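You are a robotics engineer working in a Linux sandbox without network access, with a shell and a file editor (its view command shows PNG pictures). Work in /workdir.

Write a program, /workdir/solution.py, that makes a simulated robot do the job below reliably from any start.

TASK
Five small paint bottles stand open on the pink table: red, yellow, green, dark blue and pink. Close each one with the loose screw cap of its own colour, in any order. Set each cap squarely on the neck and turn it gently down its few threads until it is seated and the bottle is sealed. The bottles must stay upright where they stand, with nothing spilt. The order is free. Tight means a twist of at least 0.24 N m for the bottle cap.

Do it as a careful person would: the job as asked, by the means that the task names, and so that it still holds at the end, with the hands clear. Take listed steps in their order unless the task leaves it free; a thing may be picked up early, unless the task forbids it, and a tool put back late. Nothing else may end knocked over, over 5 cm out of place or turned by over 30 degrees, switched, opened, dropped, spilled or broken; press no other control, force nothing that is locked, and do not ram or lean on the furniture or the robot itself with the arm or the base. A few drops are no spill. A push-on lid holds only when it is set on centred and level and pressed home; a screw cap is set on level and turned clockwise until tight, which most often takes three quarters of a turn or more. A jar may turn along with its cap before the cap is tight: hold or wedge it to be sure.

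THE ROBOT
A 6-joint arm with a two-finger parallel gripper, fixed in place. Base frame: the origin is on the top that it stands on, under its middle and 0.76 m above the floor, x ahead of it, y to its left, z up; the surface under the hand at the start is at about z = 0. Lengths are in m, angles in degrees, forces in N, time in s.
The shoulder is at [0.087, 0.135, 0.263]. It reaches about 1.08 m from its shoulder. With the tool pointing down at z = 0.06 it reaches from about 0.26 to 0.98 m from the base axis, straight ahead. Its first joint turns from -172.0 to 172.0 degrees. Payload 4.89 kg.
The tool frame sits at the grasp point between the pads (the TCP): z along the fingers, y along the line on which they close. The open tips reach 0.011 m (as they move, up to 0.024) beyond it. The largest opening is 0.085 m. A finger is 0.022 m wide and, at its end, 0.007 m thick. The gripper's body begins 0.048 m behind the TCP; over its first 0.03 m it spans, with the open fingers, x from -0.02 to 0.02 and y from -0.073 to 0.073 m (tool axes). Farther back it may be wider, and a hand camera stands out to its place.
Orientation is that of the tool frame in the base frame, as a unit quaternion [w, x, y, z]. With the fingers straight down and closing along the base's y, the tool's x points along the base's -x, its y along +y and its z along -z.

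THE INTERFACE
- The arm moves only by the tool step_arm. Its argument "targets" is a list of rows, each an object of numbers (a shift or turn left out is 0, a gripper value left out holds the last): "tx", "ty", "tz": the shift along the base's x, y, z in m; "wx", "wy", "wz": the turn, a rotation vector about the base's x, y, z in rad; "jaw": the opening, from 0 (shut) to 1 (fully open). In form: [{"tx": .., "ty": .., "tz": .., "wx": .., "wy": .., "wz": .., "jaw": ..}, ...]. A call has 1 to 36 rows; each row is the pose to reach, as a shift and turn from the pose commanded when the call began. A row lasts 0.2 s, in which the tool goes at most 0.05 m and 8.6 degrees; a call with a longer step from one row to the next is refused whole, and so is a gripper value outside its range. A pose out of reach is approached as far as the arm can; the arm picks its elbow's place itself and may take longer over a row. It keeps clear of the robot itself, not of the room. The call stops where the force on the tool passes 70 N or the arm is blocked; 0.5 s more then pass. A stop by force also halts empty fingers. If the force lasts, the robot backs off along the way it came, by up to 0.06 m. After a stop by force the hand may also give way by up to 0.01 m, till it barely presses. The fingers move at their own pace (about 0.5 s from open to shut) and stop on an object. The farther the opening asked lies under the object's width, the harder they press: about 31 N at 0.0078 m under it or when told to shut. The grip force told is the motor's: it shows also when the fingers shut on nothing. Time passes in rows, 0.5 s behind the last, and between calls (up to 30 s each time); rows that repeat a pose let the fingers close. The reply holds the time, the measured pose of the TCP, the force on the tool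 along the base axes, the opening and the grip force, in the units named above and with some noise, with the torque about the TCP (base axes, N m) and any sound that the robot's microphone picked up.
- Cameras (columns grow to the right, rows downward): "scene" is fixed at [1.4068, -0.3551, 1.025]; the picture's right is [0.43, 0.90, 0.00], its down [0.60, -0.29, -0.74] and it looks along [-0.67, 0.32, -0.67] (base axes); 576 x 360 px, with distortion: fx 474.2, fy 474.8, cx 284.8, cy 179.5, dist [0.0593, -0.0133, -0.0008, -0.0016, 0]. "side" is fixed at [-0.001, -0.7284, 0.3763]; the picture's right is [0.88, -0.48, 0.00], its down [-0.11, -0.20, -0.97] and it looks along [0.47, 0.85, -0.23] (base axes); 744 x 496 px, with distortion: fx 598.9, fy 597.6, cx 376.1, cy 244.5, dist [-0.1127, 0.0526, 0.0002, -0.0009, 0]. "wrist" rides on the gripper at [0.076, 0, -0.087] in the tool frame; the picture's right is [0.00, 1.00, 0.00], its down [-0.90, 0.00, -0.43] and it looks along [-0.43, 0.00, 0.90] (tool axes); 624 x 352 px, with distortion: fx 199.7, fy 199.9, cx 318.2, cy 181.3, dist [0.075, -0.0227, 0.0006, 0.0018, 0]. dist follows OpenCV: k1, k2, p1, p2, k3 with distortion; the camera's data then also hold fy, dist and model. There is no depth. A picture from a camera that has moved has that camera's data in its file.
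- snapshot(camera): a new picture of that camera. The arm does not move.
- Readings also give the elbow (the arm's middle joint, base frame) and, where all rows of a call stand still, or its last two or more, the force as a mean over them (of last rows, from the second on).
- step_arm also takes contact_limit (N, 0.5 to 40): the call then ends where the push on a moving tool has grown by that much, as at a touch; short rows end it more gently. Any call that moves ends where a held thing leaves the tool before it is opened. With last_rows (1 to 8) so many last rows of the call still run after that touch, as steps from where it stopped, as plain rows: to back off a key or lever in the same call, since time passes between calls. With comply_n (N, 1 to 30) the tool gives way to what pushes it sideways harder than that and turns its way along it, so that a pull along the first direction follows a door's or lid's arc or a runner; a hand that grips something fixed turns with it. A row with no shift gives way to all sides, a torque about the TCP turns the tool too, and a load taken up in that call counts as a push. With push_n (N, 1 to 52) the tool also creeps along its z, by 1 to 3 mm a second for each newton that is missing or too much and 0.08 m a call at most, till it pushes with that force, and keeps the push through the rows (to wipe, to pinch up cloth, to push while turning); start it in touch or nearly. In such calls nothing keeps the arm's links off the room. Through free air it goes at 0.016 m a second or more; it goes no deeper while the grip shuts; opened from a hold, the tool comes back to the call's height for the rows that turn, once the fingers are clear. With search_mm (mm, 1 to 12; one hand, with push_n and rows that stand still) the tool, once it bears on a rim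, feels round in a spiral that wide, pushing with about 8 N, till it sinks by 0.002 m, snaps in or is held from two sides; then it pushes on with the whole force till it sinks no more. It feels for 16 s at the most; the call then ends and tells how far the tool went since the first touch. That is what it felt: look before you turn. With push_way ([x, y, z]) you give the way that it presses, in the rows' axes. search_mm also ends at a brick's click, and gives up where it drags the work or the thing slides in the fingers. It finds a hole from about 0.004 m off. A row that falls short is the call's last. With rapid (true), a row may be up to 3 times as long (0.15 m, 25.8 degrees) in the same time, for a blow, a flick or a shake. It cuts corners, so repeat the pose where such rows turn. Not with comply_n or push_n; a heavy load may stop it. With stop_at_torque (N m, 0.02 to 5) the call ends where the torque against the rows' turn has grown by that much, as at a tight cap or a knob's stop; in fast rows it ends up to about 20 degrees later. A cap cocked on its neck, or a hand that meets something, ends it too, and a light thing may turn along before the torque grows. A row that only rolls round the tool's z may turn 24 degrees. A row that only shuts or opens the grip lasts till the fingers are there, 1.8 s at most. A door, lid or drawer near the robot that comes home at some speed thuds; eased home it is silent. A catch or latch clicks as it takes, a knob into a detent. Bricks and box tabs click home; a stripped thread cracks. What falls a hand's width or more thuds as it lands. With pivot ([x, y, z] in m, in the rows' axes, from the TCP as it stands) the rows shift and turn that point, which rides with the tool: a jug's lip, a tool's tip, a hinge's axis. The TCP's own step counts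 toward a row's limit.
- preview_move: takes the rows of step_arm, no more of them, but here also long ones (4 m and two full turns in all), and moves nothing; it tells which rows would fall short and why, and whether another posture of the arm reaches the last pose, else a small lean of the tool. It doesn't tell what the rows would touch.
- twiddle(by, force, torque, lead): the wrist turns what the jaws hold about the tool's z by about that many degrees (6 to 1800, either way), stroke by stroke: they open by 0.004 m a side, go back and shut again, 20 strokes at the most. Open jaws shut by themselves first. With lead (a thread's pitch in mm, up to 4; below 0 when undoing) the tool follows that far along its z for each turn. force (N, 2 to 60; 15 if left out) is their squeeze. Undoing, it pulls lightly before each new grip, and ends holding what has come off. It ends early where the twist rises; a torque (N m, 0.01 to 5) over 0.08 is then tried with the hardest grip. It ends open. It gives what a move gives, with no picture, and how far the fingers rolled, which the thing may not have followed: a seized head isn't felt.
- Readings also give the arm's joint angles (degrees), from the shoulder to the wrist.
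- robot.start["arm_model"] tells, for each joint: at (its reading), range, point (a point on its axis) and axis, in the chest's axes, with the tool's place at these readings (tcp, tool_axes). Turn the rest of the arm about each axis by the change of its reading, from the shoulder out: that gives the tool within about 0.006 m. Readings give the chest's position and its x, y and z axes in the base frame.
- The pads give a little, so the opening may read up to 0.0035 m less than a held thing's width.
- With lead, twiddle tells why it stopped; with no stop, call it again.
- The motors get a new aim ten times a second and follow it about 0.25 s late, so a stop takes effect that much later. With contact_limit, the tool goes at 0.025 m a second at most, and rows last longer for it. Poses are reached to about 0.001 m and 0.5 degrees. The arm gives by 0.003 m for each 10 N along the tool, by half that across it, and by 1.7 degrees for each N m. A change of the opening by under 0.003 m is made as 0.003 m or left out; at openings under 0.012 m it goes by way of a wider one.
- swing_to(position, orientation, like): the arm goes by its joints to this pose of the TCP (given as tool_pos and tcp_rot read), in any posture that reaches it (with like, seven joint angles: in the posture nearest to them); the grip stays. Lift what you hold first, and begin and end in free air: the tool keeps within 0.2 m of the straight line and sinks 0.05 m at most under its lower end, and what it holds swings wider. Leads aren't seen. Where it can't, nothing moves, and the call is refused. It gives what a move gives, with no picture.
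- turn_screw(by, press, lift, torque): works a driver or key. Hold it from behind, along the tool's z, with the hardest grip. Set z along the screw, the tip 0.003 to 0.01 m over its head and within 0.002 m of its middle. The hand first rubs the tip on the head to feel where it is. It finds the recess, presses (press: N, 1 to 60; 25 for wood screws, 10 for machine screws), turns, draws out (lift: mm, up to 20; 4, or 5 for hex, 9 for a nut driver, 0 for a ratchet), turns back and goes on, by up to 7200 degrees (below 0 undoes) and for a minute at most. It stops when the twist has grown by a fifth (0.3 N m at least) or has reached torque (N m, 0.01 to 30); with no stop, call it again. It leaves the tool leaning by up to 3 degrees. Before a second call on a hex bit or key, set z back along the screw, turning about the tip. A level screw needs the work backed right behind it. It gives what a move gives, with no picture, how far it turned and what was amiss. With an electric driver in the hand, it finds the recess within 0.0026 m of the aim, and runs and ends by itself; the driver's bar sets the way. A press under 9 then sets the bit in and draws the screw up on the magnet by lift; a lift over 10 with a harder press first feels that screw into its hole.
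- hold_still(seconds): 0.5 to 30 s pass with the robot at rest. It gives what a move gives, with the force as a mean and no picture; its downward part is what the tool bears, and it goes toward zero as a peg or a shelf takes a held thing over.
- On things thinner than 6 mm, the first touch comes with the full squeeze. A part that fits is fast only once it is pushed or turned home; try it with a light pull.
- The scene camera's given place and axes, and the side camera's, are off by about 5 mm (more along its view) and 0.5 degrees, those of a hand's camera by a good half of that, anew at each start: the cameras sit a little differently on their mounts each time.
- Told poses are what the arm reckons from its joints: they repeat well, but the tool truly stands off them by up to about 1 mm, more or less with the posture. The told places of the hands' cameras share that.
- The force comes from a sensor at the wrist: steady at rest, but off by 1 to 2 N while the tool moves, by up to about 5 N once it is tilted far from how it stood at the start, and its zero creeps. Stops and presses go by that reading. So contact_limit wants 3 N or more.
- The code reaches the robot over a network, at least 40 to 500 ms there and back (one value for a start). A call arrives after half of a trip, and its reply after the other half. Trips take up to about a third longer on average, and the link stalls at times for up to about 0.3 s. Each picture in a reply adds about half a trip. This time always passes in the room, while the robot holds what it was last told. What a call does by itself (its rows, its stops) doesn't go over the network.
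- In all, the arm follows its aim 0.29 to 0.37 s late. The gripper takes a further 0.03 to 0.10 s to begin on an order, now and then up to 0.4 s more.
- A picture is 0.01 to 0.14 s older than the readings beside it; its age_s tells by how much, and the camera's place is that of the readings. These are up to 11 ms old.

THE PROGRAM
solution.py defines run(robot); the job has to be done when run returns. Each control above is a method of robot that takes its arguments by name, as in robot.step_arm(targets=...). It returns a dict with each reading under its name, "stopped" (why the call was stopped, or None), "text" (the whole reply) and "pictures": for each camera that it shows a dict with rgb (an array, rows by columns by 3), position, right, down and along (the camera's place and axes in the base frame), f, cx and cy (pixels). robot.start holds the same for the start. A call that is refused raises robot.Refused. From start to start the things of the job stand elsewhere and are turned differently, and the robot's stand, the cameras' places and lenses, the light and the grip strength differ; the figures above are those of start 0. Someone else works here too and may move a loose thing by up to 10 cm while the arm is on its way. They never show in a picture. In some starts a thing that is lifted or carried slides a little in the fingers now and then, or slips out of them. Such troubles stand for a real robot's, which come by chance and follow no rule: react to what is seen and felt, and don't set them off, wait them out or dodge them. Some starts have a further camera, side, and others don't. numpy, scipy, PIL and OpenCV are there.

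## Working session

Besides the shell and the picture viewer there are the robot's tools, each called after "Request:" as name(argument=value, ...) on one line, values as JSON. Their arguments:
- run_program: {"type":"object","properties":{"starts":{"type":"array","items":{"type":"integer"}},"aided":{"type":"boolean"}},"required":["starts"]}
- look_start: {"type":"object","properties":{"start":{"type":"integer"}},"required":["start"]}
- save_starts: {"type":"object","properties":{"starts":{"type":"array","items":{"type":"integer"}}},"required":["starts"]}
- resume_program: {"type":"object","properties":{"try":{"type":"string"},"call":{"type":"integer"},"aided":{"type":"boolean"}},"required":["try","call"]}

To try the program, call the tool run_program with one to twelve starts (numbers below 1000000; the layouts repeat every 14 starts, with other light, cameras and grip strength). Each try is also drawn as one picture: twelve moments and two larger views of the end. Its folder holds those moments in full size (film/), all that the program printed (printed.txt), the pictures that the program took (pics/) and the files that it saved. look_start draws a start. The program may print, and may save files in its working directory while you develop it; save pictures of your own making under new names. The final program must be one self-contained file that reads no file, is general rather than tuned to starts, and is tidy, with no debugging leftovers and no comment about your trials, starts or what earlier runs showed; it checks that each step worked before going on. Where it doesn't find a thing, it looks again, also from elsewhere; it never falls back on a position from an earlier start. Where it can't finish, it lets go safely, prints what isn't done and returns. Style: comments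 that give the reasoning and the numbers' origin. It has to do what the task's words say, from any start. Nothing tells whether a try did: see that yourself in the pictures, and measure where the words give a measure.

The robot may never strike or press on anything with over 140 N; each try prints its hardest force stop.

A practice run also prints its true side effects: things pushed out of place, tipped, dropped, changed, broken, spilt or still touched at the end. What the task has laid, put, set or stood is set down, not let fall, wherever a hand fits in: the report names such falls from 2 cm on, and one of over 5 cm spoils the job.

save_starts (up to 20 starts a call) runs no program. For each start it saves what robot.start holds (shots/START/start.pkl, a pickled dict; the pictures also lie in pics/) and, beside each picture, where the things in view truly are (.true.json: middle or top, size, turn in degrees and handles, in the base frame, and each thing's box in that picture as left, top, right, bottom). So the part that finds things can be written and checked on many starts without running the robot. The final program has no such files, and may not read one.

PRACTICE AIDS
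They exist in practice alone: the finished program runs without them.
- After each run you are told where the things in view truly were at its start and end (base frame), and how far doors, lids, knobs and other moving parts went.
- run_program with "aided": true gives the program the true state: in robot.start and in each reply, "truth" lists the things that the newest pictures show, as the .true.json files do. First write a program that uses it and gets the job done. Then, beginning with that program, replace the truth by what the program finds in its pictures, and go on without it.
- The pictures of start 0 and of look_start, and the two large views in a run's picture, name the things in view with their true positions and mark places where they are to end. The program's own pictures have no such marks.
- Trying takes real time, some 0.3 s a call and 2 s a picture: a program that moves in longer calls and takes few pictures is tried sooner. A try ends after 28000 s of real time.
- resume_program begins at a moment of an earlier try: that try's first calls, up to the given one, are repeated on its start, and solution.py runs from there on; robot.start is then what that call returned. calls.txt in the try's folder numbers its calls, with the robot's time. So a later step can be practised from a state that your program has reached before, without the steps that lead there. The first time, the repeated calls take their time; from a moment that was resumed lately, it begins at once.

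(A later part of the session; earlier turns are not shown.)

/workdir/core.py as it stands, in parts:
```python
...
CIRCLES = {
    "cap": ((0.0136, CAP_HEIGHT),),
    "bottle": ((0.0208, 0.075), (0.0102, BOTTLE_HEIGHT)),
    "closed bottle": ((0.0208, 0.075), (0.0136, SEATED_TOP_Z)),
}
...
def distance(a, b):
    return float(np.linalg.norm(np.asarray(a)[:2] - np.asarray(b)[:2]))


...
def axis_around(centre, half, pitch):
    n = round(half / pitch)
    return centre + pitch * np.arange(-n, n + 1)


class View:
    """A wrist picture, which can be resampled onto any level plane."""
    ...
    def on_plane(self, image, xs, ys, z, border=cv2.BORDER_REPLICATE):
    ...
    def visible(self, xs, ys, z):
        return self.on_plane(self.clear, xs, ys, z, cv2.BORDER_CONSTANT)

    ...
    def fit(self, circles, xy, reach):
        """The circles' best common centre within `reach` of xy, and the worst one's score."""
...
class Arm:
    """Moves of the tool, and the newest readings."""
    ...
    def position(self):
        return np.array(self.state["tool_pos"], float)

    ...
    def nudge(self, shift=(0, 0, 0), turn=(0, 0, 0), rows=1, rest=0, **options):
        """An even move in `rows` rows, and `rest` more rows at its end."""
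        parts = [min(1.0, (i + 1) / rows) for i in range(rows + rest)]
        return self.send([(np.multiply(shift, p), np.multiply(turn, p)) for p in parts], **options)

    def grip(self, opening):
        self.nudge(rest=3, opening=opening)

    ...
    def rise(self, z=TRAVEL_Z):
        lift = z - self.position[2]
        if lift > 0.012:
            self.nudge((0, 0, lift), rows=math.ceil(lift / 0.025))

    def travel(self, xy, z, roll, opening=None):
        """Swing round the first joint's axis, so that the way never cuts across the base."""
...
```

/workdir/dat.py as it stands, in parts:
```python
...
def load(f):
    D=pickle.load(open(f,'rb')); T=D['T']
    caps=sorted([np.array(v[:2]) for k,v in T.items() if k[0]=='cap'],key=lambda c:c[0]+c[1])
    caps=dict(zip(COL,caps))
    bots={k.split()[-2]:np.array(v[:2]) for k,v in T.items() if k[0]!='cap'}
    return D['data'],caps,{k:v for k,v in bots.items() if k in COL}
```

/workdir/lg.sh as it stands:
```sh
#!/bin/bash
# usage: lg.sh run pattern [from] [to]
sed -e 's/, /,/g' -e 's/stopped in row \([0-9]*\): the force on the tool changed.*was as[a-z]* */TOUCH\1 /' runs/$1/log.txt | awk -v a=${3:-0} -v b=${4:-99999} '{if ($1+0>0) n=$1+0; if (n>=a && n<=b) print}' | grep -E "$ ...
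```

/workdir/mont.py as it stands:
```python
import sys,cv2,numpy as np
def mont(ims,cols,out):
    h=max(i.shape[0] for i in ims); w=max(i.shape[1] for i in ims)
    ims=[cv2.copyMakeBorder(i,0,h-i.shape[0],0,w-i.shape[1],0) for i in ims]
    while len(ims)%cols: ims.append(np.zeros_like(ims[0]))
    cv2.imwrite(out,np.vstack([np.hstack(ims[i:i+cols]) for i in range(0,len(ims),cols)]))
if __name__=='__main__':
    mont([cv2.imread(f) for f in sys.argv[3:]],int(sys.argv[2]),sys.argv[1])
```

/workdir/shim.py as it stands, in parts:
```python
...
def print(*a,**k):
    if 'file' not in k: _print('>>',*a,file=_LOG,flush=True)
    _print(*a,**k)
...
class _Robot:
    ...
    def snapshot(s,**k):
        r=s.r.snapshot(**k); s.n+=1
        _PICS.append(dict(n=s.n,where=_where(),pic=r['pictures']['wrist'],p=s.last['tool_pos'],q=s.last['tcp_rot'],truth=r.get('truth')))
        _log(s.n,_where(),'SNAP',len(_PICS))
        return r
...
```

```bash
cd /workdir && cat > /tmp/e3.py <<'E'
import pickle,numpy as np,glob,sys
np.set_printoptions(precision=1,suppress=True,linewidth=200,sign='+',floatmode='fixed')
for d in sorted(glob.glob('/workdir/runs/%s*'%sys.argv[1])):
    D=pickle.load(open(d+'/D.pkl','rb')); print(d)
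    for key in dict.fromkeys((x['name'],x['z']) for x in D):
        S=[x for x in D if (x['name'],x['z'])==key]
        M=np.vstack([np.hstack([np.eye(2),x['A']]) for x in S]); y=1e3*np.concatenate([x['e'] for x in S])
        s=np.linalg.lstsq(M,y,rcond=None)[0]; r=(y-M@s).reshape(-1,2)
        print('  ',key,'fix',s[:2],'rot',s[2:],'res',' '.join('%+.1f,%+.1f'%tuple(q) for q in r))
E
python3 /tmp/e3.py 021; head -18 runs/021_start76/out.txt;  grep held runs/021_start76/out.txt | head -9
```

```text
/workdir/runs/021_start68
   ('blue', 0.16) fix [+0.8 +3.2] rot [-2.3 -1.9] res +0.1,-0.2 -0.0,+0.2 +0.2,+0.0 -0.3,+0.0 +0.2,+0.3 -0.2,-0.2 -0.3,-0.0 +0.1,-0.2 +0.2,+0.0
   ('blue', 0.24) fix [+0.2 +1.6] rot [-2.3 -2.4] res -0.2,-0.1 -0.1,-0.0 -0.0,-0.1 +0.0,-0.1 +0.0,-0.3 +0.1,+0.2 +0.3,+0.1 +0.1,+0.0 -0.1,+0.3
   ('red', 0.16) fix [+0.3 +2.5] rot [-2.4 -1.9] res +0.0,-0.1 +0.1,-0.0 +0.1,-0.2 +0.2,+0.3 -0.0,+0.1 -0.1,+0.2 -0.3,+0.0 -0.2,-0.2 +0.1,-0.2
   ('cap', 0.16) fix [+1.3 +1.3] rot [-2.5 -2.5] res -0.1,+0.2 -0.4,-0.1 +0.1,+0.2 +0.0,-0.1 -0.3,-0.3 +0.1,-0.1 +0.4,-0.1 -0.2,+0.2 +0.4,+0.1
   ('held blue', 0.16) fix [-0.2 -0.4] rot [+0.4 +0.2] res +0.1,-0.2 +0.2,+0.3 -0.3,+0.3 -0.4,-0.2 +0.3,-0.1 +0.1,+0.1 -0.3,-0.2 +0.0,-0.1 +0.3,+0.1
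   ('held red', 0.16) fix [+0.2 -0.1] rot [+0.2 +0.2] res -0.3,+0.2 -0.1,+0.3 +0.1,-0.0 +0.0,-0.1 +0.1,-0.3 +0.0,-0.1 -0.3,+0.2 +0.3,+0.4 +0.2,-0.6
/workdir/runs/021_start76
   ('blue', 0.16) fix [-0.0 +2.7] rot [+1.3 +1.8] res -0.0,+0.3 -0.0,-0.0 +0.0,-0.1 -0.1,-0.2 -0.1,+0.0 -0.1,-0.0 +0.1,-0.0 +0.3,+0.1 -0.2,-0.1
   ('blue', 0.24) fix [-0.5 +1.1] rot [+1.5 +1.9] res +0.1,+0.2 -0.3,-0.1 +0.3,-0.3 -0.2,+0.1 +0.2,-0.0 +0.2,-0.0 -0.0,-0.1 -0.1,+0.1 -0.0,+0.1
   ('red', 0.16) fix [-0.2 +0.3] rot [+1.3 +1.8] res -0.2,+0.1 +0.0,-0.1 -0.1,-0.0 +0.2,-0.4 +0.0,+0.2 +0.1,+0.2 +0.1,+0.0 -0.2,+0.1 -0.1,-0.0
   ('cap', 0.16) fix [-0.3 +1.2] rot [+1.4 +1.9] res +0.0,-0.0 -0.1,+0.1 +0.0,+0.1 -0.0,-0.2 -0.0,+0.1 -0.1,-0.1 -0.1,-0.0 +0.3,-0.2 -0.0,+0.1
   ('held blue', 0.16) fix [+0.0 -0.1] rot [-1.0 -0.1] res -0.6,+0.1 +0.1,-0.4 +0.3,+0.3 +0.1,-0.0 -0.4,+0.2 -0.0,-0.4 +0.2,+0.2 -0.0,-0.2 +0.4,+0.2
   ('held red', 0.16) fix [-0.0 -0.1] rot [-1.0 -0.1] res -0.4,+0.5 +0.0,-0.2 +0.2,-0.0 +0.3,+0.2 -0.4,-0.4 -0.3,+0.2 +0.3,-0.0 +0.4,+0.1 -0.2,-0.4
/workdir/runs/021_start78
   ('blue', 0.16) fix [-0.5 +2.2] rot [-0.9 +0.8] res +0.0,+0.0 -0.4,+0.1 +0.0,-0.2 +0.2,-0.3 -0.1,-0.0 +0.2,+0.2 +0.1,+0.1 +0.1,+0.1 -0.3,+0.1
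   ('blue', 0.24) fix [-1.0 +1.1] rot [-0.6 +0.9] res -0.2,+0.1 -0.1,-0.0 -0.1,-0.0 +0.1,-0.2 +0.1,+0.0 -0.1,+0.0 +0.3,+0.0 -0.1,+0.0 +0.1,+0.1
   ('red', 0.16) fix [-0.1 +0.9] rot [-1.0 +0.9] res -0.1,+0.0 +0.1,-0.1 -0.0,-0.2 +0.1,+0.2 +0.0,+0.1 -0.0,-0.1 -0.0,+0.0 -0.0,+0.2 +0.0,-0.1
   ('cap', 0.16) fix [-0.3 +2.0] rot [-0.8 +0.9] res -0.0,-0.2 -0.1,+0.1 +0.1,+0.1 -0.1,+0.1 +0.0,-0.1 +0.0,-0.1 +0.1,-0.0 -0.0,+0.3 +0.1,-0.1
   ('held blue', 0.16) fix [-0.1 -0.3] rot [-1.2 +0.2] res -0.1,+0.0 +0.1,+0.2 -0.1,-0.1 +0.3,-0.4 -0.4,+0.3 +0.3,+0.2 -0.1,-0.2 -0.2,+0.5 +0.0,-0.5
   ('held red', 0.16) fix [+0.3 -0.3] rot [-0.9 +0.0] res +0.3,+0.0 -0.2,-0.2 -0.1,+0.3 +0.5,-0.1 -0.1,-0.1 -0.2,+0.4 +0.2,-0.5 -0.0,+0.7 -0.3,-0.5
blue 0.16 -160 -159.9 short 0.4 [-2.2 +2.4] 0.39
blue 0.16 -120 -120.3 short 0.5 [-2.1 +3.4] 0.41
blue 0.16 -80 -80.0 short 0.6 [-1.2 +4.5] 0.40
blue 0.16 -40 -40.0 short 0.8 [+0.4 +4.6] 0.39
blue 0.16 0 -0.2 short 0.8 [+1.8 +3.8] 0.39
blue 0.16 40 40.1 short 0.4 [+2.0 +1.9] 0.39
blue 0.16 80 44.1 short 52.5 [+2.1 +1.8] 0.39
blue 0.16 120 44.1 short 95.6 [+2.3 +1.9] 0.40
blue 0.16 160 160.1 short 0.6 [-1.8 +1.0] 0.41
blue 0.24 -160 -160.0 short 0.3 [-2.7 +0.7] 0.47
blue 0.24 -120 -120.1 short 0.0 [-3.1 +1.8] 0.46
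blue 0.24 -80 -79.9 short 0.4 [-1.5 +2.9] 0.48
blue 0.24 -40 -40.1 short 0.5 [-0.2 +3.6] 0.45
blue 0.24 0 0.1 short 0.2 [+1.8 +2.3] 0.42
blue 0.24 40 40.1 short 0.9 [+2.0 +0.3] 0.45
blue 0.24 80 40.0 short 57.6 [+1.8 +0.2] 0.45
blue 0.24 120 40.5 short 99.2 [+1.7 +0.4] 0.42
blue 0.24 160 160.1 short 0.5 [-2.2 -0.5] 0.46
held blue -160 -160.3 [ +0.0  +0.9 -17.2]
held blue -120 -120.0 [ +1.1  -0.2 -15.1]
held blue -80 -80.1 [ +1.2  -0.2 -13.8]
held blue -40 -39.9 [ +0.6  -1.0 -13.3]
held blue 0 0.3 [ -0.6  -0.8 -13.9]
held blue 40 39.7 [ -0.8  -1.1 -13.9]
held blue 80 79.9 [ -0.8  +0.2 -13.7]
held blue 120 119.8 [ -0.7  +0.4 -13.4]
held blue 160 160.4 [ +0.3  +1.1 -13.8]
```

```bash
cd /workdir && cat > /tmp/v2.py <<'E'
import sys,pickle,numpy as np,cv2
sys.path.insert(0,'/workdir')
from core import *
from mont import mont
np.set_printoptions(precision=1,suppress=True,linewidth=200,sign='+',floatmode='fixed')
ims=[]
for run,rot in (('021_start68',(-2.3,-2.1)),('021_start76',(1.35,1.85))):
  D=pickle.load(open('/workdir/runs/%s/D.pkl'%run,'rb'))
  for key in (('blue',0.16),('blue',0.24),('red',0.16),('cap',0.16)):
    S=[x for x in D if (x['name'],x['z'])==key]; acc=[]
    for x in S:
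        v=View(x['pic'])
        if distance(v.eye,x['xy'])>0.004: continue
        off=x['R'].T@(v.eye-x['p'])
        v.eye[:2]-=x['A']@np.array(rot)*1e-3
        z=0.016 if key[0]=='cap' else 0.11; p=0.00015
        xs,ys=(axis_around(c,0.03,p) for c in x['xy'])
        acc.append(v.on_plane(v.rgb,xs,ys,z))
    print(key,1e3*off)
    im=np.clip(np.mean(acc,axis=0),0,255).astype(np.uint8)[...,::-1].copy()
    cv2.drawMarker(im,(200,200),(0,255,255),cv2.MARKER_TILTED_CROSS,10)
    h=v.eye[2]
    for r,zz in ((0.014,0.016),) if key[0]=='cap' else ((0.0102,0.11),(0.0208,0.075)):
        for a in np.arange(0,360,15):
            q=200+r*(h-z)/(h-zz)/p*np.array([np.cos(np.radians(a)),np.sin(np.radians(a))]); cv2.circle(im,tuple(int(w) for w in q),1,(0,255,0),-1)
    ims.append(im)
mont(ims,4,'/tmp/m.png')
E
python3 /tmp/v2.py
```

```text
('blue', 0.16) [+76.4  -1.1 -86.3]
('blue', 0.24) [+75.8  -1.2 -86.6]
('red', 0.16) [+77.0  -1.0 -86.4]
('cap', 0.16) [+76.9  -1.3 -86.5]
('blue', 0.16) [+75.5  +0.2 -86.4]
('blue', 0.24) [+75.1  -0.0 -86.6]
('red', 0.16) [+75.6  -0.9 -86.4]
('cap', 0.16) [+75.0  -0.5 -86.6]
```

View /tmp/m.png

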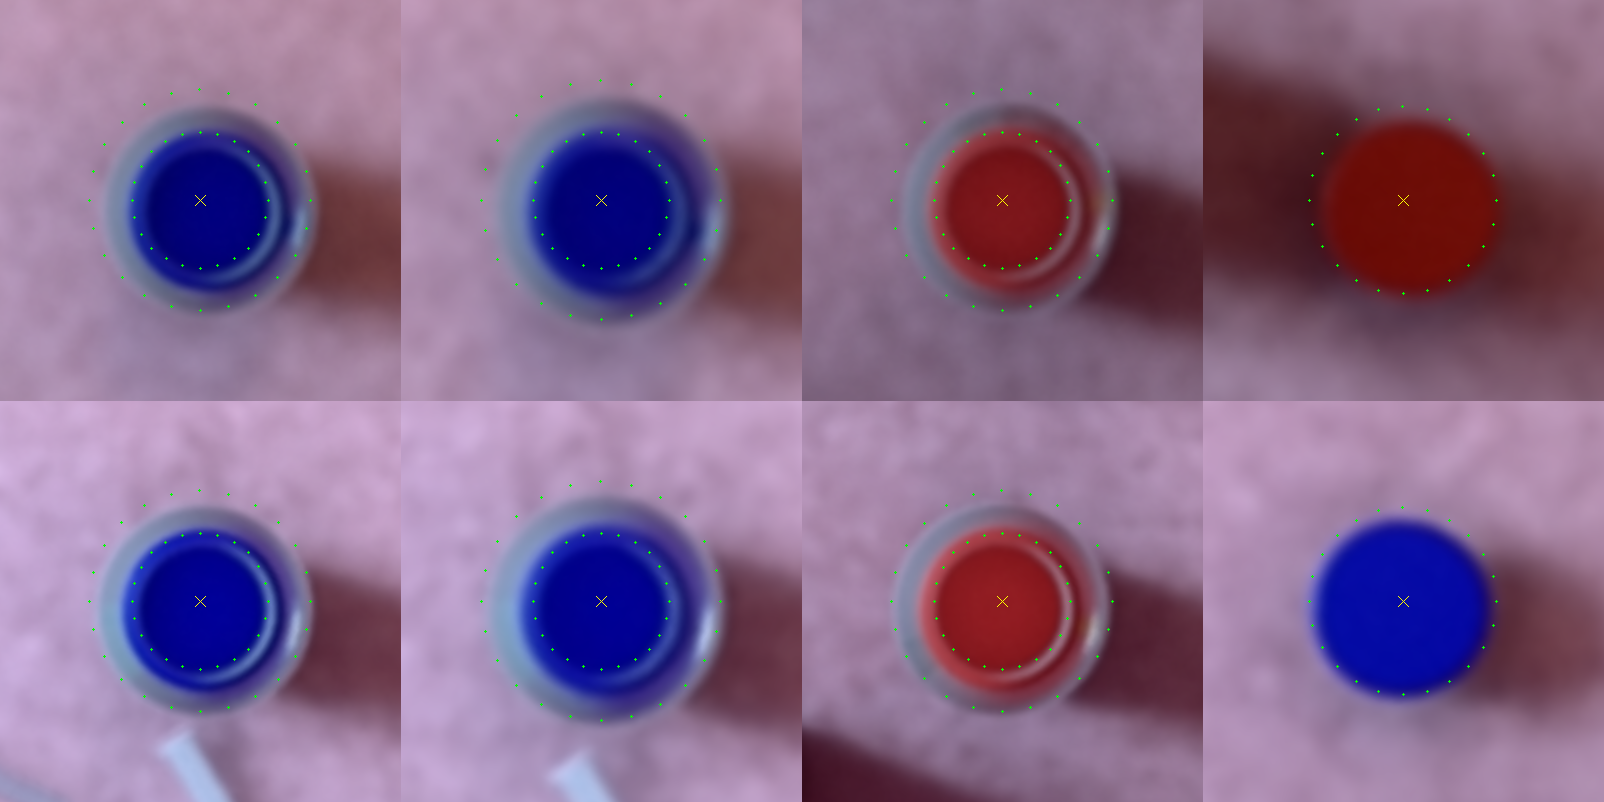

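```bash
cd /workdir && cat > /tmp/mk.py <<'E'
import sys,pickle,numpy as np,glob
sys.path.insert(0,'/workdir')
from core import *
S=[]
for d in sorted(glob.glob('/workdir/runs/01[0568]*')):
    try: P=pickle.load(open(d+'/pics.pkl','rb'))
    except Exception: continue
    for p in P:
        if not isinstance(p,dict) or not p.get('truth') or 'q' not in p: continue
        eye=np.array(p['pic']['position'])
        if abs(p['p'][2]-0.16)>0.01: continue
        w,x,y,z=p['q']; A=Rotation.from_quat([x,y,z,w]).as_matrix()[:2,:2]
        ts=[t for t in p['truth'] if 'bottle' in t['name'] and distance(t['centre'],eye)<0.010]
        if not ts: continue
        kind='closed bottle' if len(ts)==2 else 'cap' if 'cap' in ts[0]['name'] else 'bottle'
        if kind=='cap' and ts[0]['centre'][2]>0.02: continue
        S.append(dict(run=d.split('/')[-1],kind=kind,name=ts[0]['name'],xy=np.array(ts[0]['centre'][:2]),A=A,pic=p['pic'],where=p.get('where','')))
for d in sorted(glob.glob('/workdir/runs/021*')):
    for x in pickle.load(open(d+'/D.pkl','rb')):
        if 'pic' in x and x['z']==0.16 and distance(x['pic']['position'],x['xy'])<0.005:
            S.append(dict(run=d.split('/')[-1],kind='cap' if x['name']=='cap' else 'bottle',name=x['name'],xy=x['xy'],A=x['A'],pic=x['pic'],where='ring'))
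pickle.dump(S,open('/tmp/S.pkl','wb'))
from collections import Counter
print(Counter(s['kind'] for s in S),len({s['run'] for s in S}))
E
python3 /tmp/mk.py; nproc; cat > /tmp/ev.py <<'E'
import sys,pickle,numpy as np,cv2
sys.path.insert(0,'/workdir')
from core import *
from multiprocessing import Pool
cv2.setNumThreads(1)
S=pickle.load(open('/tmp/S.pkl','rb'))
def sym(v,xy,z,r0,r1,mode='grad',reach=0.003):
    pitch=0.00025; m=round((r1+0.001)/pitch)
    xs,ys=(axis_around(c,reach+m*pitch,pitch) for c in xy)
    im=cv2.GaussianBlur(v.on_plane(v.tone,xs,ys,z),(0,0),1.2)
    gx,gy=(cv2.Sobel(im,-1,*d)/(8000*pitch) for d in ((1,0),(0,1)))
    if mode=='norm':
        st=np.sqrt((gx*gx+gy*gy).sum(axis=2,keepdims=True)); gx=gx/(st+0.07); gy=gy/(st+0.07)
    x,y=np.meshgrid(*[axis_around(0.0,m*pitch,pitch)]*2); rr=np.hypot(x,y)+1e-9
    tot=0
    for r in np.arange(r0,r1+1e-6,0.0005):
        ring=np.exp(-0.5*((rr-r)/0.0003)**2); ring/=ring.sum()
        a=cv2.filter2D(gx,-1,ring*x/rr)+cv2.filter2D(gy,-1,ring*y/rr)
        tot=tot+(a*a).sum(axis=2)
    inner=tot[m:-m,m:-m]; i,j=np.add(np.unravel_index(inner.argmax(),inner.shape),m)
    ver=lambda a,b,c: pitch*np.clip(0.5*(a-c)/min(a-2*b+c,-1e-12),-1,1)
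    return np.array([xs[j]+ver(*tot[i,j-1:j+2]),ys[i]+ver(*tot[i-1:i+2,j])])
def work(s):
    v=View(s['pic']); k=s['kind']; c,_=v.fit(CIRCLES[k],v.eye[:2],0.025); z=CIRCLES[k][-1][1]
    o={'old':c}
    o['g7-13.5']=sym(v,c,z,0.007,0.0135 if k=='bottle' else 0.0155)
    o['n7-13.5']=sym(v,c,z,0.007,0.0135 if k=='bottle' else 0.0155,'norm')
    o['g7-18']=sym(v,c,z,0.007,0.018)
    o['n7-18']=sym(v,c,z,0.007,0.018,'norm')
    o['n7-10.5']=sym(v,c,z,0.007,0.0105 if k=='bottle' else 0.0155,'norm')
    return o
if __name__=='__main__':
    with Pool() as p: O=p.map(work,S)
    pickle.dump(O,open('/tmp/O.pkl','wb'))
E
time python3 /tmp/ev.py
```

```text
Counter({'bottle': 488, 'cap': 284, 'closed bottle': 210}) 22
2
Still running in the background as job /tmp/bash_jobs.1000/546a816d0a4b (pid 4965).
```

```bash
cat /tmp/bash_jobs.1000/546a816d0a4b/rc 2>/dev/null; cat /tmp/bash_jobs.1000/546a816d0a4b/stdout /tmp/bash_jobs.1000/546a816d0a4b/stderr; ls -la /tmp/O.pkl; ps aux | grep ev.py | head; free -m
```

```text
0
Counter({'bottle': 488, 'cap': 284, 'closed bottle': 210}) 22
2

real	12m23.978s
user	24m4.196s
sys	0m4.745s
-rw-r--r-- 1 agent agent 318237 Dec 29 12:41 /tmp/O.pkl
agent     5003  0.0  0.0   4320  2684 ?        S    12:42   0:00 grep ev.py
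               total        used        free      shared  buff/cache   available
Mem:            3984         352        3612          13         256        3632
Swap:              0           0           0
```

```bash
cd /workdir && cat > /tmp/ev2.py <<'E'
import pickle,numpy as np,sys
np.set_printoptions(precision=2,suppress=True,linewidth=200,sign='+',floatmode='fixed')
S=pickle.load(open('/tmp/S.pkl','rb')); O=pickle.load(open(sys.argv[1] if len(sys.argv)>1 else '/tmp/O.pkl','rb'))
runs=sorted({s['run'] for s in S})
for m in O[0]:
    res={'cap':[],'bottle':[],'closed bottle':[]}; raw={k:[] for k in res}; fixes=[]
    for r in runs:
        I=[i for i,s in enumerate(S) if s['run']==r]
        C=[i for i in I if S[i]['kind']=='cap']
        if len(C)<6: continue
        M=np.vstack([np.hstack([np.eye(2),S[i]['A']]) for i in C]); y=1e3*np.concatenate([O[i][m]-S[i]['xy'] for i in C])
        s=np.linalg.lstsq(M,y,rcond=None)[0]; fixes.append(s[:2])
        for i in I:
            e=1e3*(O[i][m]-S[i]['xy'])-S[i]['A']@s[2:]
            raw[S[i]['kind']].append(e); res[S[i]['kind']].append(e-s[:2])
    print('%-8s'%m,'capfix',np.mean(fixes,0),np.std(fixes,0))
    for k in res:
        a=np.array(raw[k]); b=np.array(res[k]); n=np.linalg.norm(a,axis=1); nb=np.linalg.norm(b,axis=1)
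        print('     %-14s raw mean %s sd %s p95 %.2f max %.2f | less cap fix: sd %s p95 %.2f max %.2f'%(k,a.mean(0),a.std(0),np.percentile(n,95),n.max(),b.std(0),np.percentile(nb,95),nb.max()))
E
python3 /tmp/ev2.py
```

```text
old      capfix [+0.24 +0.51] [+0.72 +0.86]
     cap            raw mean [+0.26 +0.49] sd [+0.81 +0.88] p95 2.05 max 2.40 | less cap fix: sd [+0.39 +0.22] p95 0.81 max 1.51
     bottle         raw mean [+0.00 +0.35] sd [+0.86 +1.07] p95 2.66 max 4.08 | less cap fix: sd [+0.66 +0.79] p95 1.89 max 2.54
     closed bottle  raw mean [+0.17 +0.19] sd [+0.89 +0.81] p95 2.04 max 2.50 | less cap fix: sd [+0.57 +0.60] p95 1.41 max 2.45
g7-13.5  capfix [+0.52 +0.50] [+0.72 +0.86]
     cap            raw mean [+0.54 +0.47] sd [+0.94 +0.89] p95 2.29 max 3.14 | less cap fix: sd [+0.62 +0.27] p95 1.34 max 2.56
     bottle         raw mean [+0.09 +0.09] sd [+1.01 +0.97] p95 2.34 max 2.97 | less cap fix: sd [+0.71 +0.66] p95 1.83 max 2.46
     closed bottle  raw mean [+0.09 -0.07] sd [+1.10 +0.84] p95 2.37 max 3.86 | less cap fix: sd [+0.82 +0.65] p95 2.29 max 3.81
n7-13.5  capfix [+0.44 +0.48] [+0.71 +0.87]
     cap            raw mean [+0.47 +0.45] sd [+1.04 +0.92] p95 2.45 max 3.50 | less cap fix: sd [+0.78 +0.32] p95 1.70 max 3.03
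     bottle         raw mean [+0.05 +0.03] sd [+1.01 +0.97] p95 2.31 max 2.95 | less cap fix: sd [+0.72 +0.65] p95 1.87 max 2.42
     closed bottle  raw mean [-0.10 -0.14] sd [+1.10 +0.90] p95 2.35 max 3.60 | less cap fix: sd [+0.83 +0.65] p95 2.26 max 3.63
g7-18    capfix [+0.53 +0.50] [+0.72 +0.86]
     cap            raw mean [+0.56 +0.47] sd [+0.96 +0.90] p95 2.30 max 3.31 | less cap fix: sd [+0.65 +0.28] p95 1.39 max 2.72
     bottle         raw mean [+0.10 +0.08] sd [+1.03 +0.98] p95 2.34 max 2.95 | less cap fix: sd [+0.73 +0.67] p95 1.83 max 2.57
     closed bottle  raw mean [+0.11 -0.10] sd [+1.05 +0.83] p95 2.19 max 2.72 | less cap fix: sd [+0.70 +0.60] p95 1.82 max 2.47
n7-18    capfix [+0.52 +0.52] [+0.73 +0.88]
     cap            raw mean [+0.54 +0.49] sd [+1.11 +0.93] p95 2.88 max 4.11 | less cap fix: sd [+0.86 +0.35] p95 1.87 max 3.44
     bottle         raw mean [+0.09 +0.01] sd [+1.06 +1.00] p95 2.40 max 3.23 | less cap fix: sd [+0.77 +0.68] p95 2.02 max 2.76
     closed bottle  raw mean [+0.03 -0.13] sd [+1.07 +0.94] p95 2.29 max 2.73 | less cap fix: sd [+0.75 +0.67] p95 1.92 max 2.94
n7-10.5  capfix [+0.44 +0.48] [+0.71 +0.87]
     cap            raw mean [+0.47 +0.45] sd [+1.04 +0.92] p95 2.45 max 3.50 | less cap fix: sd [+0.78 +0.32] p95 1.70 max 3.03
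     bottle         raw mean [-0.13 -0.02] sd [+0.94 +0.95] p95 2.30 max 2.83 | less cap fix: sd [+0.63 +0.63] p95 1.90 max 2.32
     closed bottle  raw mean [-0.10 -0.14] sd [+1.10 +0.90] p95 2.35 max 3.60 | less cap fix: sd [+0.83 +0.65] p95 2.26 max 3.63
```

```bash
cd /workdir && W=210 ./lg.sh 020_start69 '.' 233 236; grep -nE "below cap yellow|height cap yellow" runs/020_start69/log.txt | head; W=210 ./lg.sh 020_start71 '.' 311 315;  grep -nE "below cap green|height cap green" runs/020_start71/log.txt | head
cat > /tmp/v3.py <<'E'
import sys,pickle,numpy as np,cv2,re
sys.path.insert(0,'/workdir')
from core import *
from mont import mont
ims=[]
for run,col,after in (('020_start69','yellow',235),('020_start71','green',314)):
    P=pickle.load(open('/workdir/runs/%s/pics.pkl'%run,'rb')); L=open('/workdir/runs/%s/log.txt'%run).read().split('\n')
    idx=[(int(L[i-1].split()[-1]),int(L[i-1].split()[0])) for i,l in enumerate(L) if l.startswith('   below cap '+col)]
    pre=[i for i,n in idx if n<after][-1]; post=[i for i,n in idx if n>after]
    for i in (pre,post[0],post[0]+1,post[-1]):
        im=np.asarray(P[i-1]['pic']['rgb'])[...,::-1][30:140,260:380]
        ims.append(cv2.resize(im,None,fx=3.3,fy=3.3,interpolation=cv2.INTER_CUBIC))
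mont(ims,4,'/tmp/m.png')
E
python3 /tmp/v3.py
```

```text
233 pick_cap/descend t 386.9 d[0.0 0.0 -20.1] [0.6573,-0.1628,0.0244] lean -0.2 0.1 roll -159.5 F [0.7,-0.1,-0.1] T [0.07,0.11,0.03] w 0.0496 0.0  
234 pick_cap/grip t 388.6 d[0.0 0.0 0.0] [0.6573,-0.1628,0.0245] lean -0.2 0.1 roll -159.5 F [0.51,0.07,0.26] T [0.02,0.09,0.03] w 0.0276 20.4  
235 pick_cap/rise t 390.0 d[0.0 0.0 145.5] [0.6571,-0.163,0.12] lean -0.1 0.3 roll -159.6 F [0.3,0.2,0.0] T [0.01,0.03,0.0] w 0.0 16.3 stopped in row 5: the held thing left the tool; the commanded pose is now t
>> Setback at the yellow bottle: the cap slipped out.
236 free_hand/rise t 391.3 d[0.0 0.0 50.0] [0.6572,-0.1628,0.1705] lean -0.1 0.4 roll -159.6 F [0.4,0.1,-0.7] T [0.01,0.05,-0.01] w 0.0 16.0  
266:   below cap yellow [ 0.6601 -0.1629] 0.78
270:   height cap yellow [ 0.6573 -0.1629] 0.78 True
276:   below cap yellow [ 0.6599 -0.1629] 0.78
540:   below cap yellow [ 0.6927 -0.2062] 0.72
544:   height cap yellow [ 0.69   -0.2061] 0.72 True
550:   below cap yellow [ 0.6927 -0.2065] 0.70
712:   below cap yellow [ 0.6926 -0.2068] 0.70
718:   below cap yellow [ 0.6928 -0.2067] 0.68
881:   below cap yellow [ 0.6929 -0.2065] 0.71
887:   below cap yellow [ 0.693  -0.2065] 0.71
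311 pick_cap/descend t 549.2 d[0.0 0.0 -19.7] [0.6941,-0.0559,0.0252] lean 0.0 0.1 roll -160.0 F [0.7,-0.1,0.1] T [0.01,0.11,0.02] w 0.0499 0.1  
312 pick_cap/grip t 551.0 d[0.0 0.0 0.0] [0.6941,-0.0559,0.0253] lean 0.0 0.1 roll -160.0 F [0.45,-0.06,0.45] T [0.08,0.05,0.02] w 0.0273 27.2  
313 pick_cap/rise t 553.0 d[0.0 0.0 144.7] [0.6938,-0.056,0.1703] lean 0.0 0.1 roll -160.0 F [0.5,0.0,-0.3] T [0.0,0.07,0.03] w 0.0273 27.0  
314 measure/travel t 555.0 d[-277.5 107.4 -10.3] [0.5397,0.0202,0.1637] lean 0.1 0.2 roll -160.2 F [0.4,-0.4,-0.2] T [0.07,0.07,0.01] w 0.0 14.4 stopped in row 6: the held thing left the tool; the commanded pos
>> Setback at the green bottle: a move was cut short (stopped in row 6: the held thing left the tool; the commanded pose is now the measured one).
315 measure/travel t 558.5 d[320.9 179.9 -3.7] [0.8607,0.1997,0.1604] lean -0.0 -0.3 roll -159.9 F [-0.2,-0.7,0.1] T [0.08,-0.03,0.01] w 0.0 14.5  
358:   below cap green [ 0.6946 -0.0531] 0.82
362:   height cap green [ 0.6939 -0.056 ] 0.82 True
365:   below cap green [ 0.6949 -0.0534] 0.82
462:   below cap green [0.8009 0.4613] 0.37
512:   below cap green [0.5823 0.0123] 0.82
516:   height cap green [0.5817 0.0094] 0.82 True
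527:   below cap green [0.5795 0.0121] 0.82
696:   below cap green [0.5828 0.0129] 0.82
707:   below cap green [0.5796 0.0127] 0.82
877:   below cap green [0.5825 0.0134] 0.81
```

View /tmp/m.png

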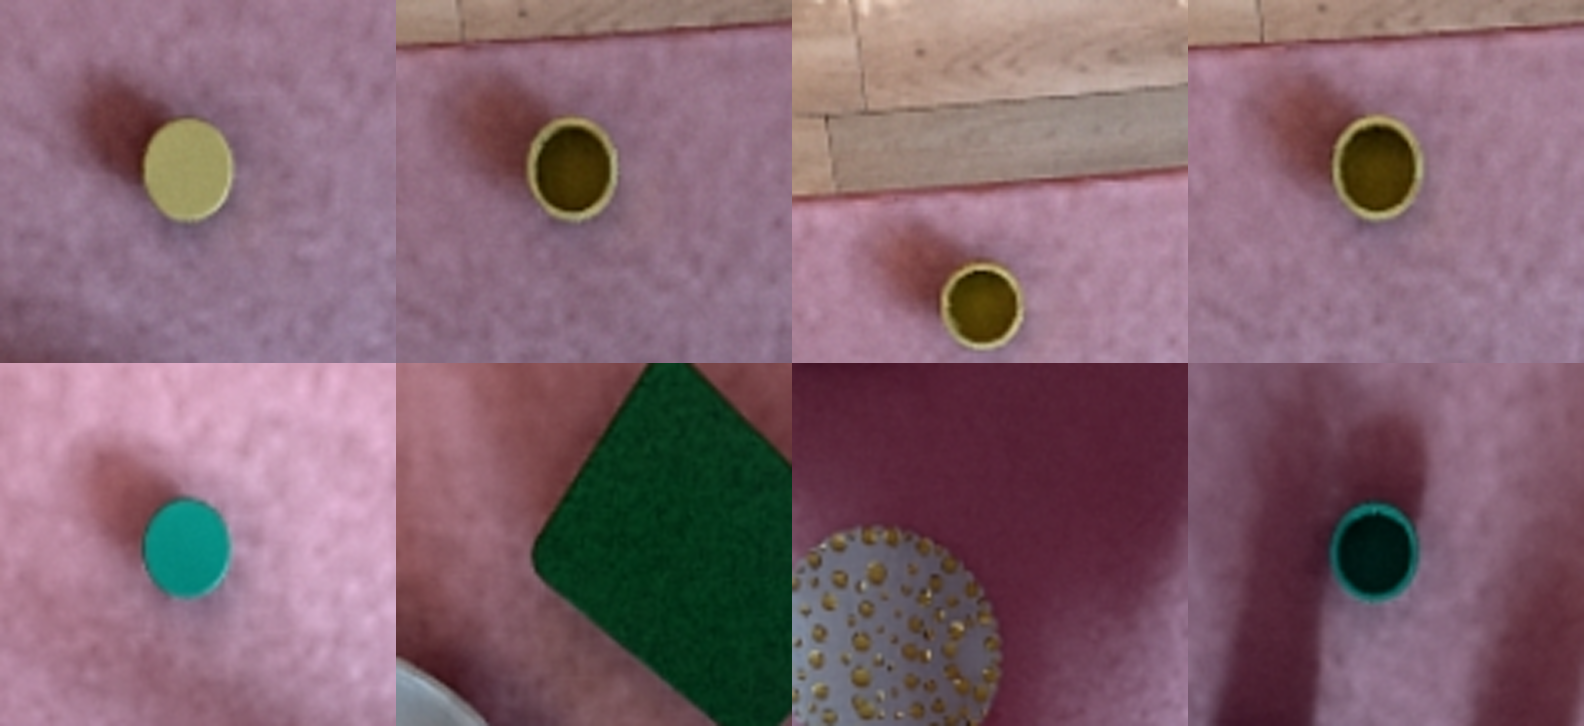

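```bash
cd /workdir && cat > /tmp/v4.py <<'E'
import sys,pickle,numpy as np,cv2,glob
sys.path.insert(0,'/workdir')
from core import *
from mont import mont
ims=[]
for run in sys.argv[1:]:
    P=pickle.load(open('/workdir/runs/%s/pics.pkl'%run,'rb')); V=[]
    for p in P:
        if 'survey' not in p['where']: break
        V.append(View(p['pic']))
    xs=np.arange(-0.15,1.15,0.0025); ys=np.arange(-0.7,0.6,0.0025)
    best=np.full((len(ys),len(xs)),9.0); im=np.zeros((len(ys),len(xs),3),np.float32)
    for v in V:
        d=np.hypot(*np.meshgrid(xs-v.eye[0],ys-v.eye[1])); d[v.visible(xs,ys,0)<0.99]=9; d[d>0.3]=9
        m=d<best; im[m]=v.on_plane(cv2.blur(v.rgb,(3,3)),xs,ys,0.0)[m]; best=np.minimum(best,d)
    r,g,b=cv2.split(im+8); bare=r*b>1.25*g*g
    a=np.clip(im,0,255).astype(np.uint8)[::-1,:,::-1].copy()
    for rr in (0.4,0.6,0.8): cv2.circle(a,(int((0.06+0.15)/0.0025),int(0.6/0.0025)),int(rr/0.0025),(255,255,255),1)
    ims+=[a,cv2.cvtColor((bare*255).astype(np.uint8)[::-1],cv2.COLOR_GRAY2BGR)]
mont(ims[::2]+ims[1::2],len(ims)//2,'/tmp/m.png')
E
python3 /tmp/v4.py 020_start69 020_start71 020_start76
```

```text
(no output)
```

View /tmp/m.png

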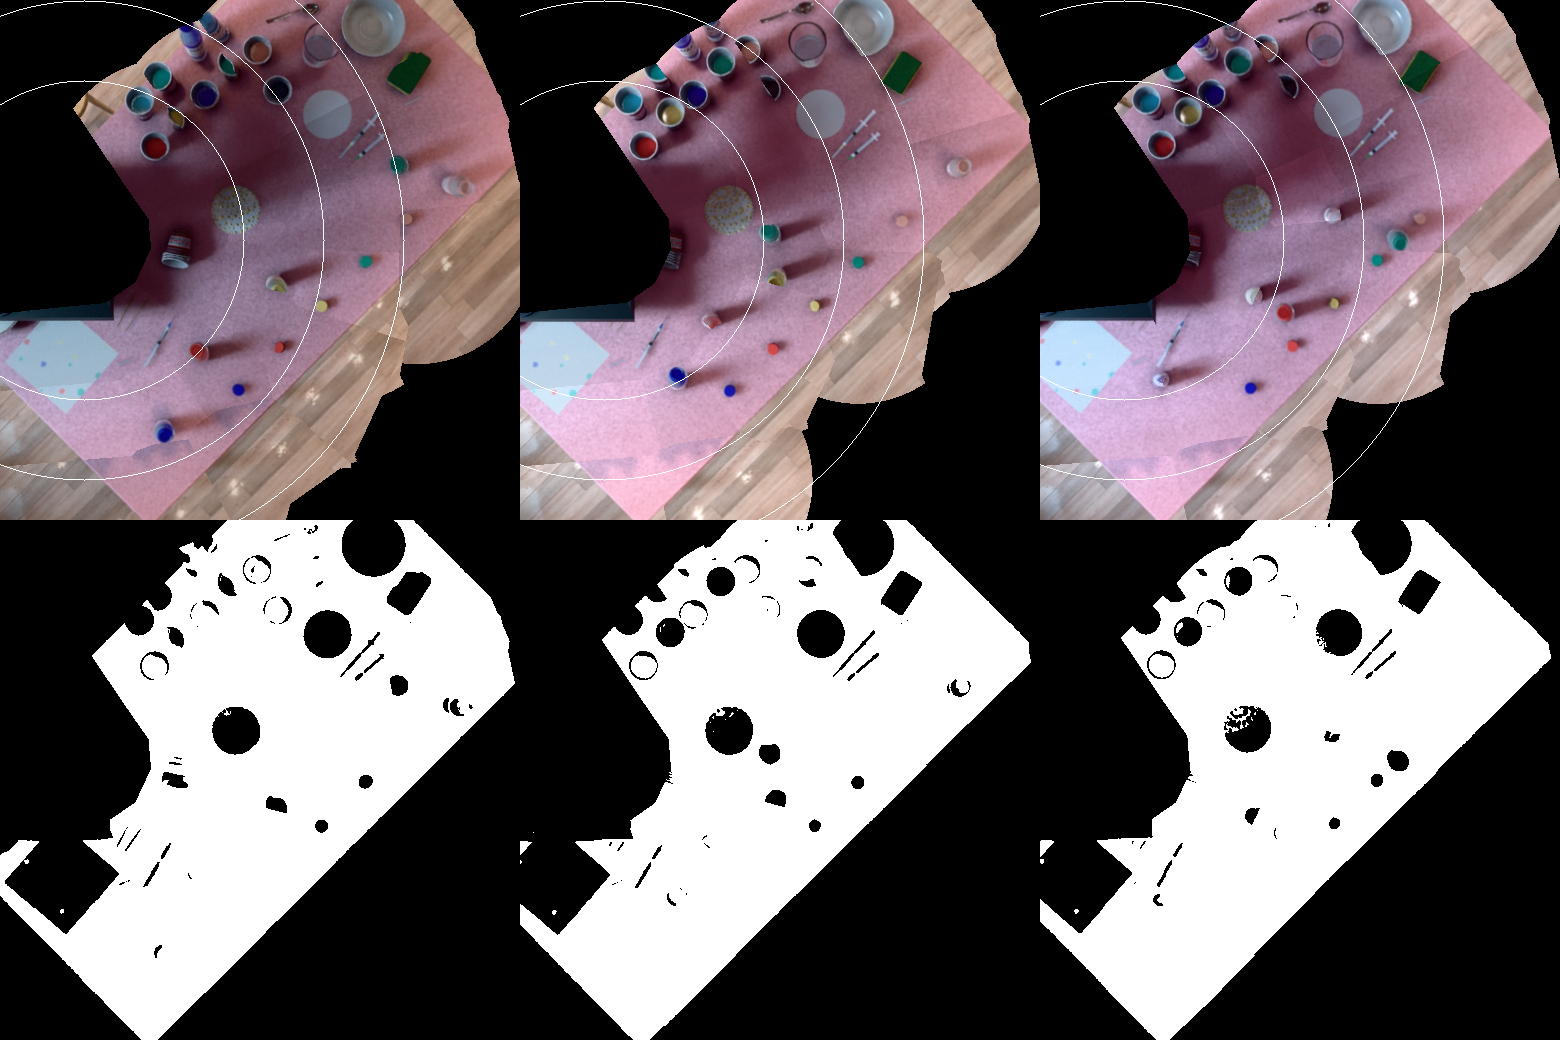

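```bash
cd /workdir && sed -n 232,236p runs/020_start69/calls.txt | cut -c1-160; cat core.py > solution.py && cat >> solution.py <<'E'

def run(robot):
    arm=Arm(robot)
    def show(tag):
        s=arm.state
        c=[t for t in s.get('truth') or [] if t['name']=='bottle cap' and distance(t['centre'],arm.position)<0.13]
        print(tag,s['time'],s['tool_pos'],s['gripper_width'],s['finger_force'],(s['stopped'] or '')[:50],[(t['centre'],t['yaw'],t['tilt']) for t in c])
    robot.snapshot(camera='wrist')
    arm.grip(0.0235); show('grip')
    arm.rise(); show('rise')
    arm.nudge(rest=3); show('rest')
    arm.travel(arm.position[:2]+(-0.05,0.03),0.17,-160); show('moved')
    arm.nudge(rest=8); show('rest')
E
```

```text
232 384.0 s step_arm
233 386.9 s step_arm
234 388.6 s step_arm
235 390.0 s step_arm
236 391.3 s step_arm
```

Request:
resume_program(try="020_start69", call=233, aided=true)

```text
start 69: the program ran to its end; ended at 396 s after 6 calls; force stops 0; side effects: none; picture: runs/022_start69/film.png
truly, at the start (base frame, m): bottle of green watercolour middle [0.852, 0.182, 0.055], turned -7.0 degrees; bottle of red watercolour middle [0.354, -0.29, 0.055], turned 22.0 degrees; bottle of yellow watercolour middle [0.537, -0.106, 0.055], turned 21.0 degrees; bottle of dark blue watercolour middle [0.261, -0.47, 0.055], turned 123.0 degrees; bottle of pink watercolour middle [0.975, 0.139, 0.055], turned 30.0 degrees; blue-hub syringe middle [0.262, -0.235, 0.005], turned 149.0 degrees; bottle cap middle [0.445, -0.375, 0.008], turned 45.0 degrees; bottle cap middle [0.552, -0.269, 0.008], turned 45.0 degrees; blue-hub syringe plunger middle [0.23, -0.288, 0.007], slid to 0.0306 (shut 0.0, open 0.053); innermost cup of the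 lying stack middle [0.296, -0.037, 0.03], turned -13.0 degrees; stacked paper cup middle [0.297, -0.032, 0.029], turned 175.0 degrees; stacked paper cup middle [0.298, -0.027, 0.028], turned 154.0 degrees; stacked paper cup middle [0.299, -0.021, 0.027], turned -20.0 degrees; cocktail stick middle [0.191, -0.192, 0.001], turned 145.0 degrees; stacked paper cup middle [0.3, -0.016, 0.027], turned -5.0 degrees; stacked paper cup middle [0.301, -0.01, 0.026], turned -159.0 degrees
truly, at the end (base frame, m): bottle of green watercolour middle [0.852, 0.182, 0.055], turned -7.0 degrees; bottle of red watercolour middle [0.351, -0.291, 0.055], turned 9.0 degrees; bottle of yellow watercolour middle [0.537, -0.106, 0.055], turned 21.0 degrees; bottle of dark blue watercolour middle [0.259, -0.469, 0.055], turned 117.0 degrees; bottle of pink watercolour middle [0.975, 0.139, 0.055], turned 30.0 degrees; bottle cap middle [0.658, -0.166, 0.008], turned 52.0 degrees; bottle cap middle [0.764, -0.057, 0.008], turned 45.0 degrees; bottle cap middle [0.351, -0.291, 0.106], turned 97.0 degrees; scalloped card middle [0.44, 0.075, 0.001], turned 20.0 degrees; innermost cup of the lying stack middle [0.296, -0.037, 0.03], turned -13.0 degrees; stacked paper cup middle [0.297, -0.032, 0.029], turned 175.0 degrees; bottle cap middle [0.87, 0.049, 0.008], turned 45.0 degrees; stacked paper cup middle [0.298, -0.027, 0.028], turned 154.0 degrees; stacked paper cup middle [0.299, -0.021, 0.027], turned -20.0 degrees; stacked paper cup middle [0.3, -0.016, 0.027], turned -5.0 degrees; stacked paper cup middle [0.301, -0.01, 0.026], turned -159.0 degrees
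truly, parts that move: blue-hub syringe plunger slides from 0 (shut) to 53 (open) mm: 30.6 at the start, 30.6 to 30.6 on the way, 30.6 at the end; turntable plate turns from 0 (shut) to 360 (open) degrees: -0 at the start, -0 to -0 on the way, -0 at the end; green-hub syringe plunger slides from 0 (shut) to 53 (open) mm: -0 at the start, -0 to -0 on the way, -0 at the end; yellow-hub syringe plunger slides from 0 (shut) to 53 (open) mm: 25.5 at the start, 25.5 to 25.5 on the way, 25.5 at the end
grip 389.3 [0.6574, -0.1629, 0.0245] 0.0276 19.9  [([0.657, -0.163, 0.008], 45.0, 0)]
rise 390.6 [0.6572, -0.1629, 0.1197] 0.0232 0.0 stopped in row 5: the held thing left the tool; th [([0.658, -0.166, 0.008], 52.0, 0)]
rest 392.1 [0.6572, -0.1629, 0.1198] 0.0232 0.1  [([0.658, -0.166, 0.008], 52.0, 0)]
moved 393.9 [0.6069, -0.1327, 0.1696] 0.0232 0.0  [([0.658, -0.166, 0.008], 52.0, 0)]
rest 396.4 [0.607, -0.1328, 0.1695] 0.0232 0.0  [([0.658, -0.166, 0.008], 52.0, 0)]
```

```bash
cd /workdir && cat core.py > solution.py && cat >> solution.py <<'E'

def run(robot):
    arm=Arm(robot)
    def show(tag):
        s=arm.state
        c=[t for t in s.get('truth') or [] if t['name']=='bottle cap' and distance(t['centre'],arm.position)<0.13]
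        print(tag,s['time'],s['tool_pos'],s['gripper_width'],s['finger_force'],(s['stopped'] or '')[:50],[(t['centre'],t['yaw'],t['tilt']) for t in c])
    robot.snapshot(camera='wrist')
    arm.grip(0.0235); show('grip')
    arm.rise(); show('rise')
    try: arm.travel((0.416,0.051),0.16,-160)
    except Setback: pass
    show('moved')
    robot.snapshot(camera='wrist')
    arm.nudge(rest=8); show('rest')
E
```

```text
(no output)
```

Request:
resume_program(try="020_start71", call=311, aided=true)

```text
start 71: the program ran to its end; ended at 558 s after 6 calls; force stops 0; side effects: none; picture: runs/023_start71/film.png
truly, at the start (base frame, m): bottle of green watercolour middle [0.479, 0.008, 0.055], turned 85.0 degrees; bottle of red watercolour middle [0.325, -0.199, 0.055], turned -90.0 degrees; bottle of yellow watercolour middle [0.492, -0.089, 0.055], turned -126.0 degrees; bottle of dark blue watercolour middle [0.246, -0.355, 0.055], turned 152.0 degrees; bottle of pink watercolour middle [0.933, 0.179, 0.055], turned -160.0 degrees; bottle cap middle [0.276, 0.467, 0.106], turned 33.0 degrees; cup of dark blue water middle [0.303, 0.348, 0.029], turned 139.0 degrees; spare paper cup middle [0.481, 0.375, 0.029], turned 65.0 degrees; bottle cap middle [0.334, 0.515, 0.106], turned 41.0 degrees; cup of green water middle [0.361, 0.417, 0.029], turned -174.0 degrees; cup of yellow water middle [0.23, 0.293, 0.029], turned 92.0 degrees; cup of pink water middle [0.439, 0.46, 0.029], turned -127.0 degrees; bottle of violet watercolour middle [0.276, 0.467, 0.055], turned 33.0 degrees; scalloped card middle [0.37, 0.075, 0.001], turned 20.0 degrees; bottle of azure watercolour middle [0.334, 0.515, 0.055], turned 41.0 degrees; blank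 scalloped card middle [0.596, 0.316, 0.001], turned -155.0 degrees
truly, at the end (base frame, m): bottle of green watercolour middle [0.479, 0.008, 0.055], turned 85.0 degrees; bottle of red watercolour middle [0.324, -0.197, 0.055], turned -111.0 degrees; bottle of yellow watercolour middle [0.493, -0.088, 0.055], turned -136.0 degrees; bottle of dark blue watercolour middle [0.246, -0.354, 0.055], turned 146.0 degrees; bottle of pink watercolour middle [0.933, 0.179, 0.055], turned -160.0 degrees; bottle cap middle [0.493, -0.088, 0.106], turned 132.0 degrees; bottle cap middle [0.619, -0.014, 0.008], turned 80.0 degrees; scalloped card middle [0.37, 0.075, 0.001], turned 20.0 degrees; needle guard middle [0.641, 0.221, 0.005], turned -42.0 degrees; bottle cap middle [0.799, 0.049, 0.008], turned 45.0 degrees; bottle cap middle [0.324, -0.197, 0.106], turned 99.0 degrees; green-hub syringe middle [0.69, 0.221, 0.005], turned -49.0 degrees; green-hub syringe plunger middle [0.714, 0.242, 0.006], slid to -0.0 (shut 0.0, open 0.053); yellow-hub syringe middle [0.668, 0.25, 0.005], turned -42.0 degrees; stacked paper cup middle [0.231, -0.005, 0.025], turned 169.0 degrees; stacked paper cup middle [0.23, -0.01, 0.026], turned -159.0 degrees
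truly, parts that move: blue-hub syringe plunger slides from 0 (shut) to 53 (open) mm: 30.6 at the start, 30.6 to 30.6 on the way, 30.6 at the end; turntable plate turns from 0 (shut) to 360 (open) degrees: -0 at the start, -0 to -0 on the way, -0 at the end; green-hub syringe plunger slides from 0 (shut) to 53 (open) mm: -0 at the start, -0 to -0 on the way, -0 at the end; yellow-hub syringe plunger slides from 0 (shut) to 53 (open) mm: 25.5 at the start, 25.5 to 25.5 on the way, 25.5 at the end
grip 551.4 [0.6943, -0.0559, 0.0253] 0.0273 15.2  [([0.694, -0.056, 0.008], 44.0, 0)]
rise 553.4 [0.6943, -0.056, 0.1699] 0.0273 16.1  [([0.694, -0.056, 0.153], 44.0, 0)]
moved 555.2 [0.5393, 0.02, 0.1638] 0.0232 0.0 stopped in row 6: the held thing left the tool; th [([0.493, -0.088, 0.106], 132.0, 0), ([0.619, -0.014, 0.008], 80.0, 0)]
rest 558.0 [0.5393, 0.0199, 0.1639] 0.0232 0.0  [([0.493, -0.088, 0.106], 132.0, 0), ([0.619, -0.014, 0.008], 80.0, 0)]
```

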